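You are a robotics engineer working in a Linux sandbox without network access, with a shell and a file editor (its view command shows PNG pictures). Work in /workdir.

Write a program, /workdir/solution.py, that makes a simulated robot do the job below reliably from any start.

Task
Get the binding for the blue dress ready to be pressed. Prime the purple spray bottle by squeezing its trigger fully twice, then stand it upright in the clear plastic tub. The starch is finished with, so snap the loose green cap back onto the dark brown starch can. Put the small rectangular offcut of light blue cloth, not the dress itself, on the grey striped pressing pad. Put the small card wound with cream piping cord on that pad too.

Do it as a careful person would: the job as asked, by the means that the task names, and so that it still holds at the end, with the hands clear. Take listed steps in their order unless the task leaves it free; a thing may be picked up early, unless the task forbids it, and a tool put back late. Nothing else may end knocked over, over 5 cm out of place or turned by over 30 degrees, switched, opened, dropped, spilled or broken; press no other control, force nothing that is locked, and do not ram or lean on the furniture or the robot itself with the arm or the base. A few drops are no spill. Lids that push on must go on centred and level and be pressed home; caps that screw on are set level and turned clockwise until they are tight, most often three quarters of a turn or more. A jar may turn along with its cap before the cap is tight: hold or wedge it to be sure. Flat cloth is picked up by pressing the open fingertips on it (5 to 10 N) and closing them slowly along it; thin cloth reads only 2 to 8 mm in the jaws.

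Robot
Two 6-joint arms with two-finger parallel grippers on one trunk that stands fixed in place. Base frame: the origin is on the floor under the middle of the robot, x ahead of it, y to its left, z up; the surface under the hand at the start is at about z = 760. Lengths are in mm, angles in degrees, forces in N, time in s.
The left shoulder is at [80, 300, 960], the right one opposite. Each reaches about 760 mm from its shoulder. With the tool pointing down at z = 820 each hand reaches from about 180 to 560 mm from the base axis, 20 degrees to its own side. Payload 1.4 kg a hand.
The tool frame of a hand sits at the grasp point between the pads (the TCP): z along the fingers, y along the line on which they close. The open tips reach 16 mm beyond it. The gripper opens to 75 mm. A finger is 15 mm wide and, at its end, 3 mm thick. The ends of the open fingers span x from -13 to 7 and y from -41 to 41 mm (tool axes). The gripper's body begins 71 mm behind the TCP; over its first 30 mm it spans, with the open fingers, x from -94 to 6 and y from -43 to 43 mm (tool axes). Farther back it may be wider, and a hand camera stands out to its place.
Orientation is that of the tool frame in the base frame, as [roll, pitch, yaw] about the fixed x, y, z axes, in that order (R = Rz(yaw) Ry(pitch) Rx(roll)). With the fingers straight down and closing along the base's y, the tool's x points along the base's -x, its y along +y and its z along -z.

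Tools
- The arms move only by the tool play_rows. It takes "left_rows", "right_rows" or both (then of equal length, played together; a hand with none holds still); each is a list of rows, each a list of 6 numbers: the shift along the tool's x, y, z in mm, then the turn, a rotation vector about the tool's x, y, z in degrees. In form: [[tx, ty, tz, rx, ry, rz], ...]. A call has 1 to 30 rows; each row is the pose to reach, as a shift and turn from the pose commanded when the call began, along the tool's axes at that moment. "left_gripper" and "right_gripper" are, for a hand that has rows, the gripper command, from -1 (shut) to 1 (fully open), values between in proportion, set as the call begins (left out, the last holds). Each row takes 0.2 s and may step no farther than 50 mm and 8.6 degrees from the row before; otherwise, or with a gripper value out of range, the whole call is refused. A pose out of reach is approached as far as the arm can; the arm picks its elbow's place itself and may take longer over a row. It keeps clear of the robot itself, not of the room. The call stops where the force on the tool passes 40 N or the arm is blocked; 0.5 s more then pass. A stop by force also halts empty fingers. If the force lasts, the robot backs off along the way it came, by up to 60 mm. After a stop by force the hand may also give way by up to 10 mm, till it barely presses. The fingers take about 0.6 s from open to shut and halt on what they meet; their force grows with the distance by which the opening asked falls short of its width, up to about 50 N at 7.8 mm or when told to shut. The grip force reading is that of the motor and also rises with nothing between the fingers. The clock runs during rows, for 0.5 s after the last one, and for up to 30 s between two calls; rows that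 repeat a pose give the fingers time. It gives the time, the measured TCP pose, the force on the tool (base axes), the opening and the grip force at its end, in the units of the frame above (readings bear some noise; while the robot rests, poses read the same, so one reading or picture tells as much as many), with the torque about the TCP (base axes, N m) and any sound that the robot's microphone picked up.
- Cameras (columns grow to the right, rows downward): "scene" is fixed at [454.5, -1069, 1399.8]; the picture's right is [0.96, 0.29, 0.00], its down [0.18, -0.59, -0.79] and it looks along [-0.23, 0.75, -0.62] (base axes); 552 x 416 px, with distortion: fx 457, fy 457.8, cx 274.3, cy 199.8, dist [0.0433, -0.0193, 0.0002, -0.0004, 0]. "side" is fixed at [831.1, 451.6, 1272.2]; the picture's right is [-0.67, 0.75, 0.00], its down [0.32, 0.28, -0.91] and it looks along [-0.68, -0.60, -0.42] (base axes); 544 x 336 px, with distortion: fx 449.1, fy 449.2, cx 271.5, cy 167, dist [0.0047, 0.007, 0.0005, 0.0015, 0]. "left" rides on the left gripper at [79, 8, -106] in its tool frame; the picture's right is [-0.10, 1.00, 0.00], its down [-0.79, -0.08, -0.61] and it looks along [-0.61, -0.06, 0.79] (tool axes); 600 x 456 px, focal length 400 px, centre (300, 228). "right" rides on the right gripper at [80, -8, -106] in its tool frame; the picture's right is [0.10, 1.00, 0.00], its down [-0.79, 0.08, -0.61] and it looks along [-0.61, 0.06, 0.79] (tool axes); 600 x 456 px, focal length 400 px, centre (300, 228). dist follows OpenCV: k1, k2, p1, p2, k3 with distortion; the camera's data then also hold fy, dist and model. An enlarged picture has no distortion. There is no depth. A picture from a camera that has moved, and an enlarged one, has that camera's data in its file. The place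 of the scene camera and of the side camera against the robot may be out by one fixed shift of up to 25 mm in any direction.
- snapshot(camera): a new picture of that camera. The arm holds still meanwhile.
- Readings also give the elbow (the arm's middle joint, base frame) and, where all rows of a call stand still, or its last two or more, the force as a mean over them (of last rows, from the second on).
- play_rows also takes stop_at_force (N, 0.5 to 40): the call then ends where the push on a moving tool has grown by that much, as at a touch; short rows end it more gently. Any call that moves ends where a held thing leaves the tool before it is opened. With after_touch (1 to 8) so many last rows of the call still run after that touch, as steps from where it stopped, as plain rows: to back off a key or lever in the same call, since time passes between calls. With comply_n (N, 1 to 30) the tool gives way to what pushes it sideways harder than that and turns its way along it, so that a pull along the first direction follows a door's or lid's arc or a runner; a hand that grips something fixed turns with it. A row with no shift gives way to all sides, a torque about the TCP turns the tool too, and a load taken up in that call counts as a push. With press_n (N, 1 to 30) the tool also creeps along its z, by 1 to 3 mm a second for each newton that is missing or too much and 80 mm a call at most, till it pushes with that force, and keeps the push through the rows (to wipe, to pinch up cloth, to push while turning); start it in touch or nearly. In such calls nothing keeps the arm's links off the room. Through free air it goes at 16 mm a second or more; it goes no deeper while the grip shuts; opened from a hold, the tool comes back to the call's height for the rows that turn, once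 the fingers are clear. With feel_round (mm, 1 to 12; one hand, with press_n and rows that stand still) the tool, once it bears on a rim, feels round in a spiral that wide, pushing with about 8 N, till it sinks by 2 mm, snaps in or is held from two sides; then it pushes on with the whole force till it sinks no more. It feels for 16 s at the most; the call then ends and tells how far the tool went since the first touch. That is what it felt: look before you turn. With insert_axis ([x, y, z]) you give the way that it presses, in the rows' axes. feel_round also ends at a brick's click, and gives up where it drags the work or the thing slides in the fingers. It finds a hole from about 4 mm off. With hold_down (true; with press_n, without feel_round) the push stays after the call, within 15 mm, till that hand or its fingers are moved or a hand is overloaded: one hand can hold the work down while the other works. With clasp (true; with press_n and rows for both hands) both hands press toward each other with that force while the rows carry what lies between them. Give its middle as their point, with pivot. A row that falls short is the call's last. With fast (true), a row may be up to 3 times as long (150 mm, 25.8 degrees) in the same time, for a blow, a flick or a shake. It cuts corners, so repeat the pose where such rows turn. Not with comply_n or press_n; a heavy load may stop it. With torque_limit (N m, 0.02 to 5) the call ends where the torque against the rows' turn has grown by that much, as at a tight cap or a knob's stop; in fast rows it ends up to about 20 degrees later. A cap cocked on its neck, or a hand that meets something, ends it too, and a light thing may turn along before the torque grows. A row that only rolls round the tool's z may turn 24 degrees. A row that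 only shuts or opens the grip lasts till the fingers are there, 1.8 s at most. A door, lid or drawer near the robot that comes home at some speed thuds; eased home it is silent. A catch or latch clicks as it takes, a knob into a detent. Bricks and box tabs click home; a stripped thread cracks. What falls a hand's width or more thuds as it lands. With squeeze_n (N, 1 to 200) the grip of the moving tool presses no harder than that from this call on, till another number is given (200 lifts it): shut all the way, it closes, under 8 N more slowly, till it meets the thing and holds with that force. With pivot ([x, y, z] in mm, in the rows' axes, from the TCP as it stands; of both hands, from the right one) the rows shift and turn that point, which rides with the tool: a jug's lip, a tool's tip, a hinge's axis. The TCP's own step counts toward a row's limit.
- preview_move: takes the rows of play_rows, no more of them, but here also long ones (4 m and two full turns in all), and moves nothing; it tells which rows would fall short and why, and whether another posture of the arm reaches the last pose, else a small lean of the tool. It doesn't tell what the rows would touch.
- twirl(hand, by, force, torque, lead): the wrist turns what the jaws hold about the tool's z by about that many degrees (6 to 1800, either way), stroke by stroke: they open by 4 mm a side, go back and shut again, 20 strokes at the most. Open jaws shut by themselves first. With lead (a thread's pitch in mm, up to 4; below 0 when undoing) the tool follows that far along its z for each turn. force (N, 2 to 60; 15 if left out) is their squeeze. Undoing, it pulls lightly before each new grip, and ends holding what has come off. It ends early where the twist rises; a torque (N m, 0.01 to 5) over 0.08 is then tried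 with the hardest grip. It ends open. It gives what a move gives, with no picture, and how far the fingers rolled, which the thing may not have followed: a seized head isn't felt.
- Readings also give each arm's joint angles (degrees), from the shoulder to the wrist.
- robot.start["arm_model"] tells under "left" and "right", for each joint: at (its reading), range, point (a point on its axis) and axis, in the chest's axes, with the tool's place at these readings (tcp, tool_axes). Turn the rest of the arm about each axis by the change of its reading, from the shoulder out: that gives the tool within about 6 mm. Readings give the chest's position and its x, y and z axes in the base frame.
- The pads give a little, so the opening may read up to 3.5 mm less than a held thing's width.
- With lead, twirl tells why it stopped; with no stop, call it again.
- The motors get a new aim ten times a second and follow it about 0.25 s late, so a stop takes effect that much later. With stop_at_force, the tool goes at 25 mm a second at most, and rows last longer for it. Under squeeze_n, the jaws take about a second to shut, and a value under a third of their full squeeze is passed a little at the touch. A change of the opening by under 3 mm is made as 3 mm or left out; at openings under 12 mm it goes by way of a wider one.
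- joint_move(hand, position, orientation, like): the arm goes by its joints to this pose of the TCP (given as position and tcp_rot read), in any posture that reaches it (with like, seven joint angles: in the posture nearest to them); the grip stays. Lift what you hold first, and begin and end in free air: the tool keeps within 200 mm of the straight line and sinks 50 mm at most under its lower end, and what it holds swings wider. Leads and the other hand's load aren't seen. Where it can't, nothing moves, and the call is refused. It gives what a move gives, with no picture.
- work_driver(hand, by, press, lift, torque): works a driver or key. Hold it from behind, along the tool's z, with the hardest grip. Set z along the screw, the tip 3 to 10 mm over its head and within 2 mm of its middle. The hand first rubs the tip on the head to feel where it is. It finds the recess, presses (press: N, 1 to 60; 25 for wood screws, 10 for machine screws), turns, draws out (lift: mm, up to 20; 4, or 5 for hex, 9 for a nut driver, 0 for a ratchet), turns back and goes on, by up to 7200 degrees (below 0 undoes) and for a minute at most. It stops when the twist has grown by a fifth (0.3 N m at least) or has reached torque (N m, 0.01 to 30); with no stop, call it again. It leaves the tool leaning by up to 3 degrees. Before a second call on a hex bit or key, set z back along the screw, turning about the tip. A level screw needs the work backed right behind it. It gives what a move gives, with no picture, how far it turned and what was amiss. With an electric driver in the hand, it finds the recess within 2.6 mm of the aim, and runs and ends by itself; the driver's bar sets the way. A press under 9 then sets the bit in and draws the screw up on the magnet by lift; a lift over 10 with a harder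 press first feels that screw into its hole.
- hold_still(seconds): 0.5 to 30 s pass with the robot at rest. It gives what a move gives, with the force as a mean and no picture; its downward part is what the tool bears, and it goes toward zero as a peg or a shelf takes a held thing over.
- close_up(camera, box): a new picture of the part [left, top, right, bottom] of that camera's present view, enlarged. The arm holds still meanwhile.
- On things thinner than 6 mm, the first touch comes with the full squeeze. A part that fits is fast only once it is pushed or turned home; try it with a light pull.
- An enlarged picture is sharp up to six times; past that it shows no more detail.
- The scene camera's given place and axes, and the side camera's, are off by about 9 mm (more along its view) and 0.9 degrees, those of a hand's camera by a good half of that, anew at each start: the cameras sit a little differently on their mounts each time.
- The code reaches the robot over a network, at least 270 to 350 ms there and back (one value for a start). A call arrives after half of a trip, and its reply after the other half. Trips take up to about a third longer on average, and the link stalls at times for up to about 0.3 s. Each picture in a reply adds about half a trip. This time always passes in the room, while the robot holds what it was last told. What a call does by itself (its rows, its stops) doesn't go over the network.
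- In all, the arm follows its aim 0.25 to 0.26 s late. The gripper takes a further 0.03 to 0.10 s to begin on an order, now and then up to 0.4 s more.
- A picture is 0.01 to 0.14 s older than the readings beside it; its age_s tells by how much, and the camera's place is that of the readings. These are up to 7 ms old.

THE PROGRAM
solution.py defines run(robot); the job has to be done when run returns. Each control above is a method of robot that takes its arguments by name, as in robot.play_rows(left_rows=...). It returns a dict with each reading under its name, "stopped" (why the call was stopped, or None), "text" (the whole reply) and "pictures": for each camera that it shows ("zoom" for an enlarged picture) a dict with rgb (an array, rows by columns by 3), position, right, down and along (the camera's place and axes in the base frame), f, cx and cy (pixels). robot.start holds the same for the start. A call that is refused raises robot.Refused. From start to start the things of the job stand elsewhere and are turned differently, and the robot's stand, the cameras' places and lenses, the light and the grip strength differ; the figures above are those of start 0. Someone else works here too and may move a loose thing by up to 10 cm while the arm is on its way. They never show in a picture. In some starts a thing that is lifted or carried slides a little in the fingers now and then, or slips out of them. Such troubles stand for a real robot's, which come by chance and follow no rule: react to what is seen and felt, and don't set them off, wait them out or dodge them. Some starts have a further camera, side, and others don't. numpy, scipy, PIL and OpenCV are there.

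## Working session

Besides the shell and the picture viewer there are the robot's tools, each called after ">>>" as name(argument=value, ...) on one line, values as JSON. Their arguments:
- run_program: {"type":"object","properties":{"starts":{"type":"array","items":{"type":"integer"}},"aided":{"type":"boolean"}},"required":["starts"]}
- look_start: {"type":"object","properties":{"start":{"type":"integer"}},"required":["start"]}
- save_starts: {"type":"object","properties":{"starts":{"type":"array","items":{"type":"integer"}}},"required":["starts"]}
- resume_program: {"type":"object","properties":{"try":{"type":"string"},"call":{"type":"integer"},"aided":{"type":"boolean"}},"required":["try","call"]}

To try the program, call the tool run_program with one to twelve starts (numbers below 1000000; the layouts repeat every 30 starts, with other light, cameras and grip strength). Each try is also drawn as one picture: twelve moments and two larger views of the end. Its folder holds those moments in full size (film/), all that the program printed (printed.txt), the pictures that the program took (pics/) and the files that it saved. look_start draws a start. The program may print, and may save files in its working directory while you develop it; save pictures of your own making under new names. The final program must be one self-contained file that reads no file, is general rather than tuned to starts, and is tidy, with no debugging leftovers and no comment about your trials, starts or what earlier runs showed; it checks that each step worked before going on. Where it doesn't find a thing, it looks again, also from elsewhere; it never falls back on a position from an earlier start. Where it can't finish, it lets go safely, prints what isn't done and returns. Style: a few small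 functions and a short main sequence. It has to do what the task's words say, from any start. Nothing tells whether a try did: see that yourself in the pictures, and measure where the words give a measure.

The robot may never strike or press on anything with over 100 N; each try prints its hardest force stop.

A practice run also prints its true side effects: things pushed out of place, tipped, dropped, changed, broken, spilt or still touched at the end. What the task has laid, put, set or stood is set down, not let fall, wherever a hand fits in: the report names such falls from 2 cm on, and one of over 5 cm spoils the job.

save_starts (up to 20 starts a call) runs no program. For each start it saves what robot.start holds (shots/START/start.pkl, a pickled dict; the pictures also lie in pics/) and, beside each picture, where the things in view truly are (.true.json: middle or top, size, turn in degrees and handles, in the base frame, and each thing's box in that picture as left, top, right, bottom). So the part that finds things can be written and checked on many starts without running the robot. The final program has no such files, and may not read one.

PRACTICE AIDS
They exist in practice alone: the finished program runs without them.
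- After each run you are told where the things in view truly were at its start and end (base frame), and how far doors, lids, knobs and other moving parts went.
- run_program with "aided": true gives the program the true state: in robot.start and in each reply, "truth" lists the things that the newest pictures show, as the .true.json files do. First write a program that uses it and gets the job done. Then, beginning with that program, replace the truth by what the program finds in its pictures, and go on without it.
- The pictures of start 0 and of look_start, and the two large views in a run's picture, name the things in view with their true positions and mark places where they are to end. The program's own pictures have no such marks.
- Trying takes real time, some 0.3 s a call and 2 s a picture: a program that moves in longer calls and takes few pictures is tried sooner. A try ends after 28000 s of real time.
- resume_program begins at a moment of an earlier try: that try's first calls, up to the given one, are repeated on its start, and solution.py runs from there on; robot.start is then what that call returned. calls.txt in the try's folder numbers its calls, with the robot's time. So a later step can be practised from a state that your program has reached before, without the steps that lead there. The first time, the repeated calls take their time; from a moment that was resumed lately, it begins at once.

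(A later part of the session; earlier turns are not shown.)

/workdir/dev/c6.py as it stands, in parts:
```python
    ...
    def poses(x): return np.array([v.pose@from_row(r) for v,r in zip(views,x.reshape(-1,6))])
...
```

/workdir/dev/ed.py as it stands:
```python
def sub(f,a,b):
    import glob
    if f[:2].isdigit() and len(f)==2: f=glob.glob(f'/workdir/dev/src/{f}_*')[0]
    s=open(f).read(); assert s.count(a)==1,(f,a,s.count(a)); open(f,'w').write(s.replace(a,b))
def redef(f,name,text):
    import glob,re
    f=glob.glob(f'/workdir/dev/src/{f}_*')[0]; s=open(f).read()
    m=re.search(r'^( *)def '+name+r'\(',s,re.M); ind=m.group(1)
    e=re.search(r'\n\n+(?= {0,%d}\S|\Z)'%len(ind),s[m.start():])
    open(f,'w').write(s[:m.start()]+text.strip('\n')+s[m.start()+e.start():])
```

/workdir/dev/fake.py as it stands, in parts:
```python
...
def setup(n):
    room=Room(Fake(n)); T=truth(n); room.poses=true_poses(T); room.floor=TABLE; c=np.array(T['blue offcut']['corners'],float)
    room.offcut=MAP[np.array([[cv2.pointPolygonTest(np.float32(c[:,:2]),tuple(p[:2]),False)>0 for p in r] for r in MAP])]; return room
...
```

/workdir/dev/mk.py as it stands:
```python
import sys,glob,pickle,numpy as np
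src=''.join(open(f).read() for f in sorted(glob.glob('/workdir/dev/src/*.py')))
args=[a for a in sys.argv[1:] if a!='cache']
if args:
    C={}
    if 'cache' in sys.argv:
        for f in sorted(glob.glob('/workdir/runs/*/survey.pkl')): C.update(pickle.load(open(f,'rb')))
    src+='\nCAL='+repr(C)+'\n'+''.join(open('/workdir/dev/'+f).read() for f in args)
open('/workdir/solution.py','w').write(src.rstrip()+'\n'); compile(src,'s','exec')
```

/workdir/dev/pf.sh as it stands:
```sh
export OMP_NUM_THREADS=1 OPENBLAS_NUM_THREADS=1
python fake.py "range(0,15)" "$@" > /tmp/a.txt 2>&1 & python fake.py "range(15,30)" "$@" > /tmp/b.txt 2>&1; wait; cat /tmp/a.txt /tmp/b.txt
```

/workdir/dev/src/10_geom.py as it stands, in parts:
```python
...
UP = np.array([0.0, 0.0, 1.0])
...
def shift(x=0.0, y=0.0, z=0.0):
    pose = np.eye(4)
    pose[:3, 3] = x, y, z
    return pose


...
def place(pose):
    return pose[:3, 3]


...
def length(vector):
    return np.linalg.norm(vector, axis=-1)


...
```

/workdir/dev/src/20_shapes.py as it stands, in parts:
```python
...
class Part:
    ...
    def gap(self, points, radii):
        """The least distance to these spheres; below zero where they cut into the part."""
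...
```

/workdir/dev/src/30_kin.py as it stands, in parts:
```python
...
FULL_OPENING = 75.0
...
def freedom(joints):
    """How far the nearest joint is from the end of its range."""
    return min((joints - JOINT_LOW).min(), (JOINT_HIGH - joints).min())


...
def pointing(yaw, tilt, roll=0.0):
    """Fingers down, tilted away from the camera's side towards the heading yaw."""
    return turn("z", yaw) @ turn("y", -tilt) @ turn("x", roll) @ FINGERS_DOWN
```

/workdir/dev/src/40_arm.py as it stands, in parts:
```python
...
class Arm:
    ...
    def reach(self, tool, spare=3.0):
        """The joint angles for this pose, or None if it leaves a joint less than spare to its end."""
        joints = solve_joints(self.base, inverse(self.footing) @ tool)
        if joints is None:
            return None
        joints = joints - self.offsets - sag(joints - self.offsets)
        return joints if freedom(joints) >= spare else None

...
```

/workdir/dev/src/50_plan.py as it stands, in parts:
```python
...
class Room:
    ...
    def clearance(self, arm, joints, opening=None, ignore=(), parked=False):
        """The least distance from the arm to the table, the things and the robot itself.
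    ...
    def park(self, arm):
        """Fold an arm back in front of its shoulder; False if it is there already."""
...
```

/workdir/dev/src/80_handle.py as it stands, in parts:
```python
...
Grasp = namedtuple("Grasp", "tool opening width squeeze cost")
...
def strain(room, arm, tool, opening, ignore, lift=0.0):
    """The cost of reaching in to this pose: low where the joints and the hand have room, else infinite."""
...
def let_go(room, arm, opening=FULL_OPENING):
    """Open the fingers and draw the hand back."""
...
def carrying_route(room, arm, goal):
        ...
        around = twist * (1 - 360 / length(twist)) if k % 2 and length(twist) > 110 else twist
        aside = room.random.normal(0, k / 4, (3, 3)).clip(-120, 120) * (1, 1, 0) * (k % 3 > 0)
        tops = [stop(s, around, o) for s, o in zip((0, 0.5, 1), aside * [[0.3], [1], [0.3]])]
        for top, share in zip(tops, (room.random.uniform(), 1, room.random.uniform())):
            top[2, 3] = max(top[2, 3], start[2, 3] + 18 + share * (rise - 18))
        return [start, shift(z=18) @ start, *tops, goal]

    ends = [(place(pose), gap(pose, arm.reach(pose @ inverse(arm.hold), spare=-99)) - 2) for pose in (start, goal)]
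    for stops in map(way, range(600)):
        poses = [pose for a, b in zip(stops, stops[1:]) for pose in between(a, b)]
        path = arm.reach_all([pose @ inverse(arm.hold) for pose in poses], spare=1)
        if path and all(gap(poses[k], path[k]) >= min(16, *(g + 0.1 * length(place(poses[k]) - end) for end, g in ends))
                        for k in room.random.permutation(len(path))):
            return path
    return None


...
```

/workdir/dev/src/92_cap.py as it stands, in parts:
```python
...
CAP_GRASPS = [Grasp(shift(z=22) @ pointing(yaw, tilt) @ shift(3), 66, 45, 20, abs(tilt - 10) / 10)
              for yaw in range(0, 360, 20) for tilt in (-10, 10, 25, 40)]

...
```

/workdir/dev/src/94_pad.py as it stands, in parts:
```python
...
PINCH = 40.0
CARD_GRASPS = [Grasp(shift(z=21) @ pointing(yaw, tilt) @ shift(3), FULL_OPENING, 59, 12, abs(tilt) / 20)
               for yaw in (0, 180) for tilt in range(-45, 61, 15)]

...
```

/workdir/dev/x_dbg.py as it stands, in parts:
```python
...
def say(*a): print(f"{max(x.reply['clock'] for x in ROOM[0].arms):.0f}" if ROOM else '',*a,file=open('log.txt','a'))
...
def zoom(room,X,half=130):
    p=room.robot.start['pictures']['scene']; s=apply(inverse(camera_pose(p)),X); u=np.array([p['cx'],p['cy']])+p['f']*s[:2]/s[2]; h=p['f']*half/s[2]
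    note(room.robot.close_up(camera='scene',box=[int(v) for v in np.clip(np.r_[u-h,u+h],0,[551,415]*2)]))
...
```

View /workdir/view/s.png

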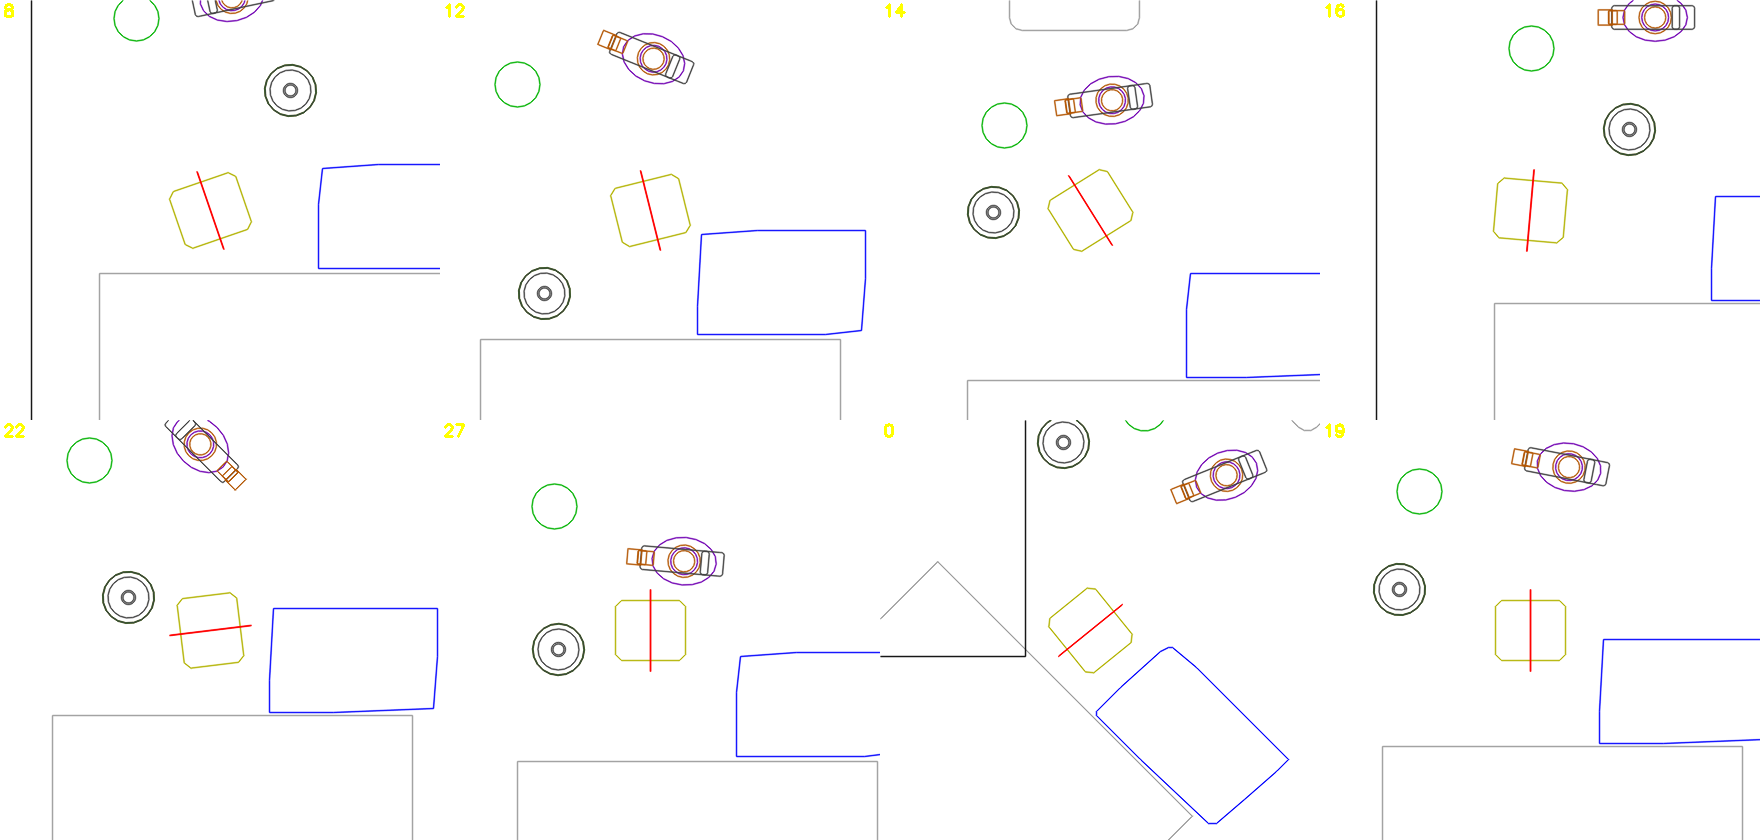

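```bash
cd /workdir/dev; cat > g2.py <<'E'
exec(open('/workdir/dev/fake.py').read().split("if __name__")[0])
for n in (8,12,14,16,22,27,2,5,7,23):
    room=setup(n); room.poses['bottle']=room.poses['tub']@shift(z=4); room.poses['cap']=room.poses['can']@shift(z=105)
    for arm in room.arms:
        R=[]
        for yaw,dy,tilt,dx in itertools.product((0,180),(-14,0,14),range(-60,61,10),(-16,0,16)):
            tool=room.poses['card']@shift(dx,0,21)@pointing(yaw+dy,tilt)@shift(3)
            q=arm.reach(tool)
            if q is None: continue
            g=room.clearance(arm,q,75,('card','table'),True)
            if g>3:
                R.append((round(min(999,strain(room,arm,tool,75,['card'],40))),round(g),round(freedom(q)),yaw+dy,tilt,dx))
        print(n,arm.name,sorted(R)[:2],sorted(R,key=lambda r:-r[1])[:1])
room=setup(0); room.poses['bottle']=room.poses['tub']@shift(z=4)
for arm in room.arms:
  for nm,P in (('cap',room.poses['cap']),('can',room.poses['can']@shift(z=105))):
    R=[]
    for yaw,tilt in itertools.product(range(0,360,20),range(-40,61,10)):
        tool=shift(*place(P))@shift(z=22)@pointing(yaw,tilt)@shift(3)
        R.append((round(min(999,strain(room,arm,tool,66,['cap',nm],45))),yaw,tilt))
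    print(arm.name,nm,[min(r for r in R if r[2]==t) for t in range(-40,61,10)])
E
python g2.py
```

```text
8 left [(11, 18, 33, 180, 20, 0), (11, 18, 39, 166, 20, 0)] [(11, 25, 24, 194, 20, -16)]
8 right [(8, 25, 58, 194, 20, -16), (9, 23, 46, 194, 30, -16)] [(8, 25, 58, 194, 20, -16)]
12 left [(7, 34, 42, -14, 30, 16), (8, 35, 23, -14, 20, 16)] [(8, 35, 23, -14, 20, 16)]
12 right [(7, 34, 40, -14, 10, -16), (7, 34, 60, -14, 30, 16)] [(8, 38, 26, -14, 10, 16)]
14 left [(8, 29, 30, 194, 10, -16), (10, 24, 27, 194, 0, 0)] [(8, 29, 30, 194, 10, -16)]
14 right [(999, 14, 41, 194, 30, -16)] [(999, 14, 41, 194, 30, -16)]
16 left [(10, 19, 37, 166, 0, 16), (17, 26, 6, 14, -10, 16)] [(19, 30, 4, 14, -10, 0)]
16 right [(10, 27, 12, -14, -20, -16), (10, 33, 11, -14, -10, 0)] [(13, 38, 7, -14, 0, 0)]
22 left [(999, 3, 7, -14, -40, 16)] [(999, 3, 7, -14, -40, 16)]
22 right [(12, 15, 25, 194, -10, -16), (12, 15, 26, 194, -20, 0)] [(12, 26, 10, 180, -10, -16)]
27 left [] []
27 right [] []
2 left [(999, 24, 11, -14, 30, 16)] [(999, 24, 11, -14, 30, 16)]
2 right [(7, 30, 58, 180, 30, 16), (7, 34, 41, 194, 30, 16)] [(7, 34, 41, 194, 30, 16)]
5 left [(15, 13, 18, 0, 40, -16), (16, 11, 31, 0, 50, 0)] [(15, 13, 18, 0, 40, -16)]
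5 right [(14, 13, 54, 0, 40, -16), (14, 13, 64, 0, 20, -16)] [(14, 13, 64, 0, 20, -16)]
7 left [(26, 10, 13, -14, 20, 16), (999, 7, 44, 14, 50, 16)] [(999, 14, 49, -14, 30, -16)]
7 right [(14, 12, 41, 0, 0, -16), (14, 13, 40, 14, 0, -16)] [(999, 14, 60, -14, 30, -16)]
23 left [(18, 9, 40, 166, 40, -16), (19, 9, 50, 166, 50, -16)] [(19, 10, 23, 166, 30, -16)]
23 right [(16, 11, 49, 194, 10, -16), (16, 12, 31, 194, 0, -16)] [(999, 12, 10, 194, -10, -16)]
left cap [(999, 0, -40), (999, 0, -30), (999, 0, -20), (999, 0, -10), (999, 0, 0), (999, 0, 10), (999, 0, 20), (999, 0, 30), (999, 0, 40), (999, 0, 50), (999, 0, 60)]
left can [(999, 0, -40), (999, 0, -30), (999, 0, -20), (999, 0, -10), (999, 0, 0), (999, 0, 10), (999, 0, 20), (999, 0, 30), (999, 0, 40), (34, 220, 50), (999, 0, 60)]
right cap [(22, 320, -40), (10, 320, -30), (999, 0, -20), (999, 0, -10), (999, 0, 0), (999, 0, 10), (999, 0, 20), (999, 0, 30), (999, 0, 40), (999, 0, 50), (999, 0, 60)]
right can [(999, 0, -40), (999, 0, -30), (17, 0, -20), (11, 0, -10), (9, 0, 0), (8, 0, 10), (11, 0, 20), (14, 0, 30), (22, 0, 40), (999, 0, 50), (999, 0, 60)]
```

```bash
cd /workdir/dev; python - <<'E'
from ed import *
sub('94','''CARD_GRASPS = [Grasp(shift(z=21) @ pointing(yaw, tilt) @ shift(3), FULL_OPENING, 59, 12, abs(tilt) / 20)
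               for yaw in (0, 180) for tilt in range(-45, 61, 15)]''','''# Across the cord, not across the card's edges.
CARD_GRASPS = [Grasp(shift(along, 0, 21) @ pointing(yaw + skew, tilt) @ shift(3), FULL_OPENING, 59, 12,
                     abs(tilt) / 20 + abs(along) / 9 + abs(skew) / 4)
               for yaw in (0, 180) for skew in (-12, 0, 12) for along in (-14, 0, 14) for tilt in range(-30, 51, 10)]''')
sub('92','(-10, 10, 25, 40)','(-25, -10, 10, 25, 40)')
sub('80','''    for stops in map(way, range(600)):
''','''    for margin, stops in zip(np.linspace(16, 5, 600), map(way, range(600))):
''')
sub('80','''        if path and all(gap(poses[k], path[k]) >= min(16, *(g + 0.1 * length(place(poses[k]) - end) for end, g in ends))
                        for k in room.random.permutation(len(path))):
''','''        needs = [min(margin, *(least + 0.1 * length(place(pose) - end) for end, least in ends)) for pose in poses]
        if path and all(gap(poses[k], path[k]) >= needs[k] for k in room.random.permutation(len(path))):
''')
E
bash pf.sh stow_bottle cap_can lay_offcut lay_card | grep '!!'
cat > x_t.py <<'E'
def trial(room):
    for step in (prime_bottle,stow_bottle,cap_can,lay_offcut,lay_card):
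        say('##',step.__name__)
        try: step(room)
        except Trouble:
            for a in room.arms:
                if a.load: let_go(room,a)
    for a in room.arms: room.park(a)
    zoom(room,place(room.poses['can'])+90*UP,90)
E
python mk.py cache x_dbg.py x_t.py
```

```text
11 botL60/g40/f19 !!there is no clear way for the bottle capL10/g30/f35 h150 cloR35/f25 carR30/g34/f34 h39 6s
13 botL60/g40/f39 h66 capR25/g19/f27 !!there is no clear way for the cap cloR25/f34 carR30/g30/f27 h39 5s
14 botL31/g40/f43 h66 capL10/g16/f37 !!there is no clear way for the cap cloR35/f24 !!no hand can move the card from where it is 7s
21 botL41/g40/f40 h66 capR25/g38/f69 h150 cloR15/f32 carR1/g28/f37 !!there is no clear way for the card 15s
22 botL31/g40/f47 h66 capL10/g36/f55 h150 cloR25/f38 carR10/g28/f11 !!there is no clear way for the card 12s
26 botL40/g40/f47 h66 capR10/g29/f47 h150 cloR15/f28 carR1/g21/f47 !!there is no clear way for the card 15s
27 botL40/g40/f47 h66 capL25/g38/f59 h150 cloR25/f27 !!no hand can move the card from where it is 4s
```

>>> run_program(starts=[0,2,7,15])

```text
start 0: the program ran to its end; ended at 239 s after 120 calls; force stops 0; side effects: linen spray was dropped, not set down; card of piping cord was let fall 3 cm into its place; picture: runs/013_start0/film.png
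truly, at the start (base frame, mm): small spray bottle middle [378.0, -247.0, 861.0], turned 22.0 degrees; small spray bottle trigger middle [350.0, -258.0, 918.0], turned to -0.0 degrees (shut 0.0, open 20.0); notions tub top [453.0, -127.0, 764.0], turned -49.0 degrees; starch can middle [223.0, -211.0, 823.0], turned 21.0 degrees; blue offcut middle [355.0, -501.0, 761.0], its own corners [[251.0, -482.0, 761.0], [372.0, -596.0, 767.0], [451.0, -527.0, 760.0], [330.0, -411.0, 760.0]], 100% lying open; pressing pad top [122.0, -560.0, 781.0], turned -45.0 degrees; card of piping cord middle [250.0, -399.0, 775.0], turned 129.0 degrees; spray button middle [223.0, -211.0, 891.0], slid to -0.0 (shut 0.0, open 2.0); starch can cap middle [304.0, -177.0, 777.0], turned -135.0 degrees; notions tub middle [453.0, -127.0, 785.0], turned -45.0 degrees; pressing pad middle [122.0, -560.0, 772.0], turned -45.0 degrees; marker pen middle [636.0, 142.0, 769.0], turned -135.0 degrees
truly, at the end (base frame, mm): small spray bottle middle [338.0, -263.0, 861.0], turned -13.0 degrees; small spray bottle trigger middle [309.0, -256.0, 918.0], turned to -0.0 degrees (shut 0.0, open 20.0); notions tub top [453.0, -127.0, 764.0], turned -49.0 degrees; starch can middle [222.0, -211.0, 823.0], turned 20.0 degrees; blue offcut middle [355.0, -501.0, 761.0], its own corners [[251.0, -482.0, 761.0], [372.0, -596.0, 767.0], [451.0, -527.0, 760.0], [330.0, -411.0, 760.0]], 100% lying open; pressing pad top [123.0, -560.0, 781.0], turned -45.0 degrees; card of piping cord middle [117.0, -541.0, 796.0], turned 132.0 degrees; spray button middle [222.0, -211.0, 891.0], slid to -0.0 (shut 0.0, open 2.0); starch can cap middle [304.0, -177.0, 777.0], turned -135.0 degrees; pressing pad middle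 [123.0, -560.0, 772.0], turned -45.0 degrees; notions tub middle [453.0, -127.0, 785.0], turned -45.0 degrees
truly, parts that move: small spray bottle trigger turns from 0 (shut) to 20 (open) degrees: -0 at the start, -0 to 20 on the way, -0 at the end; spray button slides from 0 (shut) to 2 (open) mm: -0 at the start, -0 to -0 on the way, -0 at the end; needle slides from 0 (shut) to 29 (open) mm: 2.7 at the start, 2.7 to 2.7 on the way, 2.7 at the end; stitch pattern dial turns from 0 (shut) to 90 (open) degrees: 0 at the start, 0 to 0 on the way, 0 at the end; stitch length dial turns from 0 (shut) to 180 (open) degrees: 0 at the start, 0 to 0 on the way, 0 at the end

start 2: the program ran to its end; ended at 470 s after 192 calls; force stops 0; side effects: none; picture: runs/013_start2/film.png
truly, at the start (base frame, mm): small spray bottle middle [512.0, 42.0, 861.0], turned -124.0 degrees; small spray bottle trigger middle [529.0, 66.0, 918.0], turned to -0.0 degrees (shut 0.0, open 20.0); notions tub top [460.0, 230.0, 764.0], turned -4.0 degrees; starch can middle [398.0, 1.0, 823.0], turned 113.0 degrees; blue offcut middle [655.0, -104.0, 761.0], its own corners [[568.0, -164.0, 761.0], [735.0, -159.0, 767.0], [741.0, -54.0, 760.0], [574.0, -57.0, 760.0]], 100% lying open; pressing pad top [533.0, -310.0, 781.0], turned 0.0 degrees; card of piping cord middle [447.0, -89.0, 775.0], turned -95.0 degrees; spray button middle [398.0, 1.0, 891.0], slid to -0.0 (shut 0.0, open 2.0); starch can cap middle [390.0, 90.0, 777.0], turned -90.0 degrees; notions tub middle [460.0, 230.0, 785.0], turned 0.0 degrees; pressing pad middle [533.0, -310.0, 772.0], turned 0.0 degrees
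truly, at the end (base frame, mm): small spray bottle middle [512.0, 42.0, 861.0], turned -124.0 degrees; small spray bottle trigger middle [529.0, 66.0, 918.0], turned to -0.0 degrees (shut 0.0, open 20.0); notions tub top [460.0, 230.0, 764.0], turned -4.0 degrees; starch can middle [398.0, 1.0, 823.0], turned 113.0 degrees; blue offcut middle [586.0, -301.0, 788.0], its own corners [[541.0, -375.0, 785.0], [609.0, -241.0, 780.0], [585.0, -214.0, 779.0], [547.0, -314.0, 782.0]], 56% lying open; pressing pad top [533.0, -310.0, 781.0], turned 0.0 degrees; card of piping cord middle [447.0, -89.0, 775.0], turned -95.0 degrees; notions tub middle [460.0, 230.0, 785.0], turned 0.0 degrees; starch can cap middle [386.0, -2.0, 882.0], turned -89.0 degrees; spray button middle [398.0, 1.0, 891.0], slid to -0.0 (shut 0.0, open 2.0); marker pen middle [400.0, 550.0, 769.0], turned -90.0 degrees; pressing pad middle [533.0, -310.0, 772.0], turned 0.0 degrees
truly, parts that move: small spray bottle trigger turns from 0 (shut) to 20 (open) degrees: -0 at the start, -0 to -0 on the way, -0 at the end; spray button slides from 0 (shut) to 2 (open) mm: -0 at the start, -0 to -0 on the way, -0 at the end; presser foot lever turns from 0 (shut) to 20 (open) degrees: 14 at the start, 14 to 14 on the way, 14 at the end; bobbin cover slides from 0 (shut) to 38 (open) mm: 0 at the start, 0 to 0 on the way, 0 at the end

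start 7: the program ran to its end; ended at 301 s after 164 calls; force stops 0; side effects: linen spray tipped; linen spray on the floor; linen spray was dropped, not set down; picture: runs/013_start7/film.png
truly, at the start (base frame, mm): small spray bottle middle [459.0, 131.0, 861.0], turned -170.0 degrees; small spray bottle trigger middle [489.0, 136.0, 918.0], turned to -0.0 degrees (shut 0.0, open 20.0); notions tub top [410.0, 230.0, 764.0], turned -4.0 degrees; starch can middle [379.0, 8.0, 823.0], turned 128.0 degrees; blue offcut middle [605.0, -104.0, 761.0], its own corners [[518.0, -164.0, 761.0], [685.0, -159.0, 767.0], [691.0, -54.0, 760.0], [524.0, -57.0, 760.0]], 100% lying open; pressing pad top [483.0, -310.0, 781.0], turned 0.0 degrees; card of piping cord middle [423.0, -109.0, 775.0], turned -6.0 degrees; spray button middle [379.0, 8.0, 891.0], slid to -0.0 (shut 0.0, open 2.0); marker pen middle [350.0, 550.0, 769.0], turned -90.0 degrees; starch can cap middle [340.0, 90.0, 777.0], turned -90.0 degrees; pressing pad middle [483.0, -310.0, 772.0], turned 0.0 degrees; notions tub middle [410.0, 230.0, 785.0], turned 0.0 degrees; purple clip jaw middle [350.0, 748.0, 772.0], turned to -0.0 degrees (shut 0.0, open 32.0); fabric clip middle [350.0, 747.0, 764.0], turned -90.0 degrees
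truly, at the end (base frame, mm): small spray bottle middle [580.0, 517.0, 36.0], turned -153.0 degrees; small spray bottle trigger middle [634.0, 545.0, 15.0], turned to -0.0 degrees (shut 0.0, open 20.0); notions tub top [410.0, 230.0, 764.0], turned -4.0 degrees; starch can middle [379.0, 8.0, 823.0], turned 128.0 degrees; blue offcut middle [544.0, -314.0, 787.0], its own corners [[484.0, -379.0, 787.0], [583.0, -267.0, 781.0], [590.0, -238.0, 780.0], [477.0, -313.0, 782.0]], 65% lying open; pressing pad top [482.0, -310.0, 781.0], turned 0.0 degrees; card of piping cord middle [413.0, -267.0, 795.0], turned 5.0 degrees; notions tub middle [410.0, 230.0, 785.0], turned 0.0 degrees; spray button middle [379.0, 8.0, 891.0], slid to -0.0 (shut 0.0, open 2.0); starch can cap middle [379.0, 8.0, 884.0], turned -97.0 degrees; pressing pad middle [482.0, -310.0, 772.0], turned 0.0 degrees; marker pen middle [350.0, 550.0, 769.0], turned -90.0 degrees
truly, parts that move: small spray bottle trigger turns from 0 (shut) to 20 (open) degrees: -0 at the start, -0 to 20 on the way, -0 at the end; spray button slides from 0 (shut) to 2 (open) mm: -0 at the start, -0 to -0 on the way, -0 at the end; purple clip jaw turns from 0 (shut) to 32 (open) degrees: -0 at the start, -0 to -0 on the way, -0 at the end; start button slides from 0 (shut) to 2 (open) mm: -0 at the start, -0 to -0 on the way, -0 at the end; bobbin cover slides from 0 (shut) to 38 (open) mm: 0 at the start, 0 to 0 on the way, 0 at the end; presser foot lever turns from 0 (shut) to 20 (open) degrees: 14 at the start, 14 to 14 on the way, 14 at the end; reverse lever slides from 0 (shut) to 12 (open) mm: -0 at the start, -0 to -0 on the way, -0 at the end; stitch length dial turns from 0 (shut) to 180 (open) degrees: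 0 at the start, 0 to 0 on the way, 0 at the end

start 15: the program ran to its end; ended at 360 s after 167 calls; force stops 0; side effects: card of piping cord was let fall 4 cm into its place; picture: runs/013_start15/film.png
truly, at the start (base frame, mm): small spray bottle middle [441.0, 177.0, 861.0], turned -178.0 degrees; small spray bottle trigger middle [471.0, 179.0, 918.0], turned to -0.0 degrees (shut 0.0, open 20.0); notions tub top [410.0, 280.0, 764.0], turned -4.0 degrees; starch can middle [387.0, 38.0, 823.0], turned 127.0 degrees; blue offcut middle [604.0, -53.0, 762.0], its own corners [[515.0, -109.0, 761.0], [682.0, -109.0, 767.0], [690.0, -5.0, 760.0], [532.0, -8.0, 782.0]], 100% lying open; pressing pad top [483.0, -260.0, 781.0], turned 0.0 degrees; card of piping cord middle [498.0, -34.0, 775.0], turned -110.0 degrees; spray button middle [387.0, 38.0, 891.0], slid to -0.0 (shut 0.0, open 2.0); marker pen middle [350.0, 600.0, 769.0], turned -90.0 degrees; starch can cap middle [340.0, 140.0, 777.0], turned -90.0 degrees; notions tub middle [410.0, 280.0, 785.0], turned 0.0 degrees; pressing pad middle [483.0, -260.0, 772.0], turned 0.0 degrees; purple clip jaw middle [350.0, 798.0, 772.0], turned to -0.0 degrees (shut 0.0, open 32.0)
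truly, at the end (base frame, mm): small spray bottle middle [421.0, 278.0, 865.0], turned -180.0 degrees; small spray bottle trigger middle [450.0, 279.0, 921.0], turned to -0.0 degrees (shut 0.0, open 20.0); notions tub top [410.0, 280.0, 763.0], turned -4.0 degrees; starch can middle [387.0, 38.0, 823.0], turned 128.0 degrees; blue offcut middle [537.0, -264.0, 787.0], its own corners [[469.0, -319.0, 783.0], [581.0, -230.0, 781.0], [597.0, -197.0, 780.0], [468.0, -244.0, 781.0]], 68% lying open; pressing pad top [483.0, -260.0, 781.0], turned 0.0 degrees; card of piping cord middle [403.0, -189.0, 794.0], turned -111.0 degrees; starch can cap middle [295.0, 110.0, 777.0], turned 164.0 degrees; notions tub middle [410.0, 280.0, 785.0], turned 0.0 degrees; spray button middle [387.0, 38.0, 891.0], slid to -0.0 (shut 0.0, open 2.0); pressing pad middle [483.0, -260.0, 772.0], turned 0.0 degrees; marker pen middle [350.0, 600.0, 769.0], turned -90.0 degrees
truly, parts that move: small spray bottle trigger turns from 0 (shut) to 20 (open) degrees: -0 at the start, -0 to 20 on the way, -0 at the end; spray button slides from 0 (shut) to 2 (open) mm: -0 at the start, -0 to -0 on the way, -0 at the end; purple clip jaw turns from 0 (shut) to 32 (open) degrees: -0 at the start, -0 to -0 on the way, -0 at the end; top desk pedestal drawer slides from 0 (shut) to 455 (open) mm: 0 at the start, 0 to 0 on the way, 0 at the end; start button slides from 0 (shut) to 2 (open) mm: -0 at the start, -0 to -0 on the way, -0 at the end; bobbin cover slides from 0 (shut) to 38 (open) mm: 0 at the start, 0 to 0 on the way, 0 at the end; reverse lever slides from 0 (shut) to 12 (open) mm: -0 at the start, -0 to -0 on the way, -0 at the end; presser foot lever turns from 0 (shut) to 20 (open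) degrees: 14.6 at the start, 14.6 to 14.6 on the way, 14.6 at the end
```

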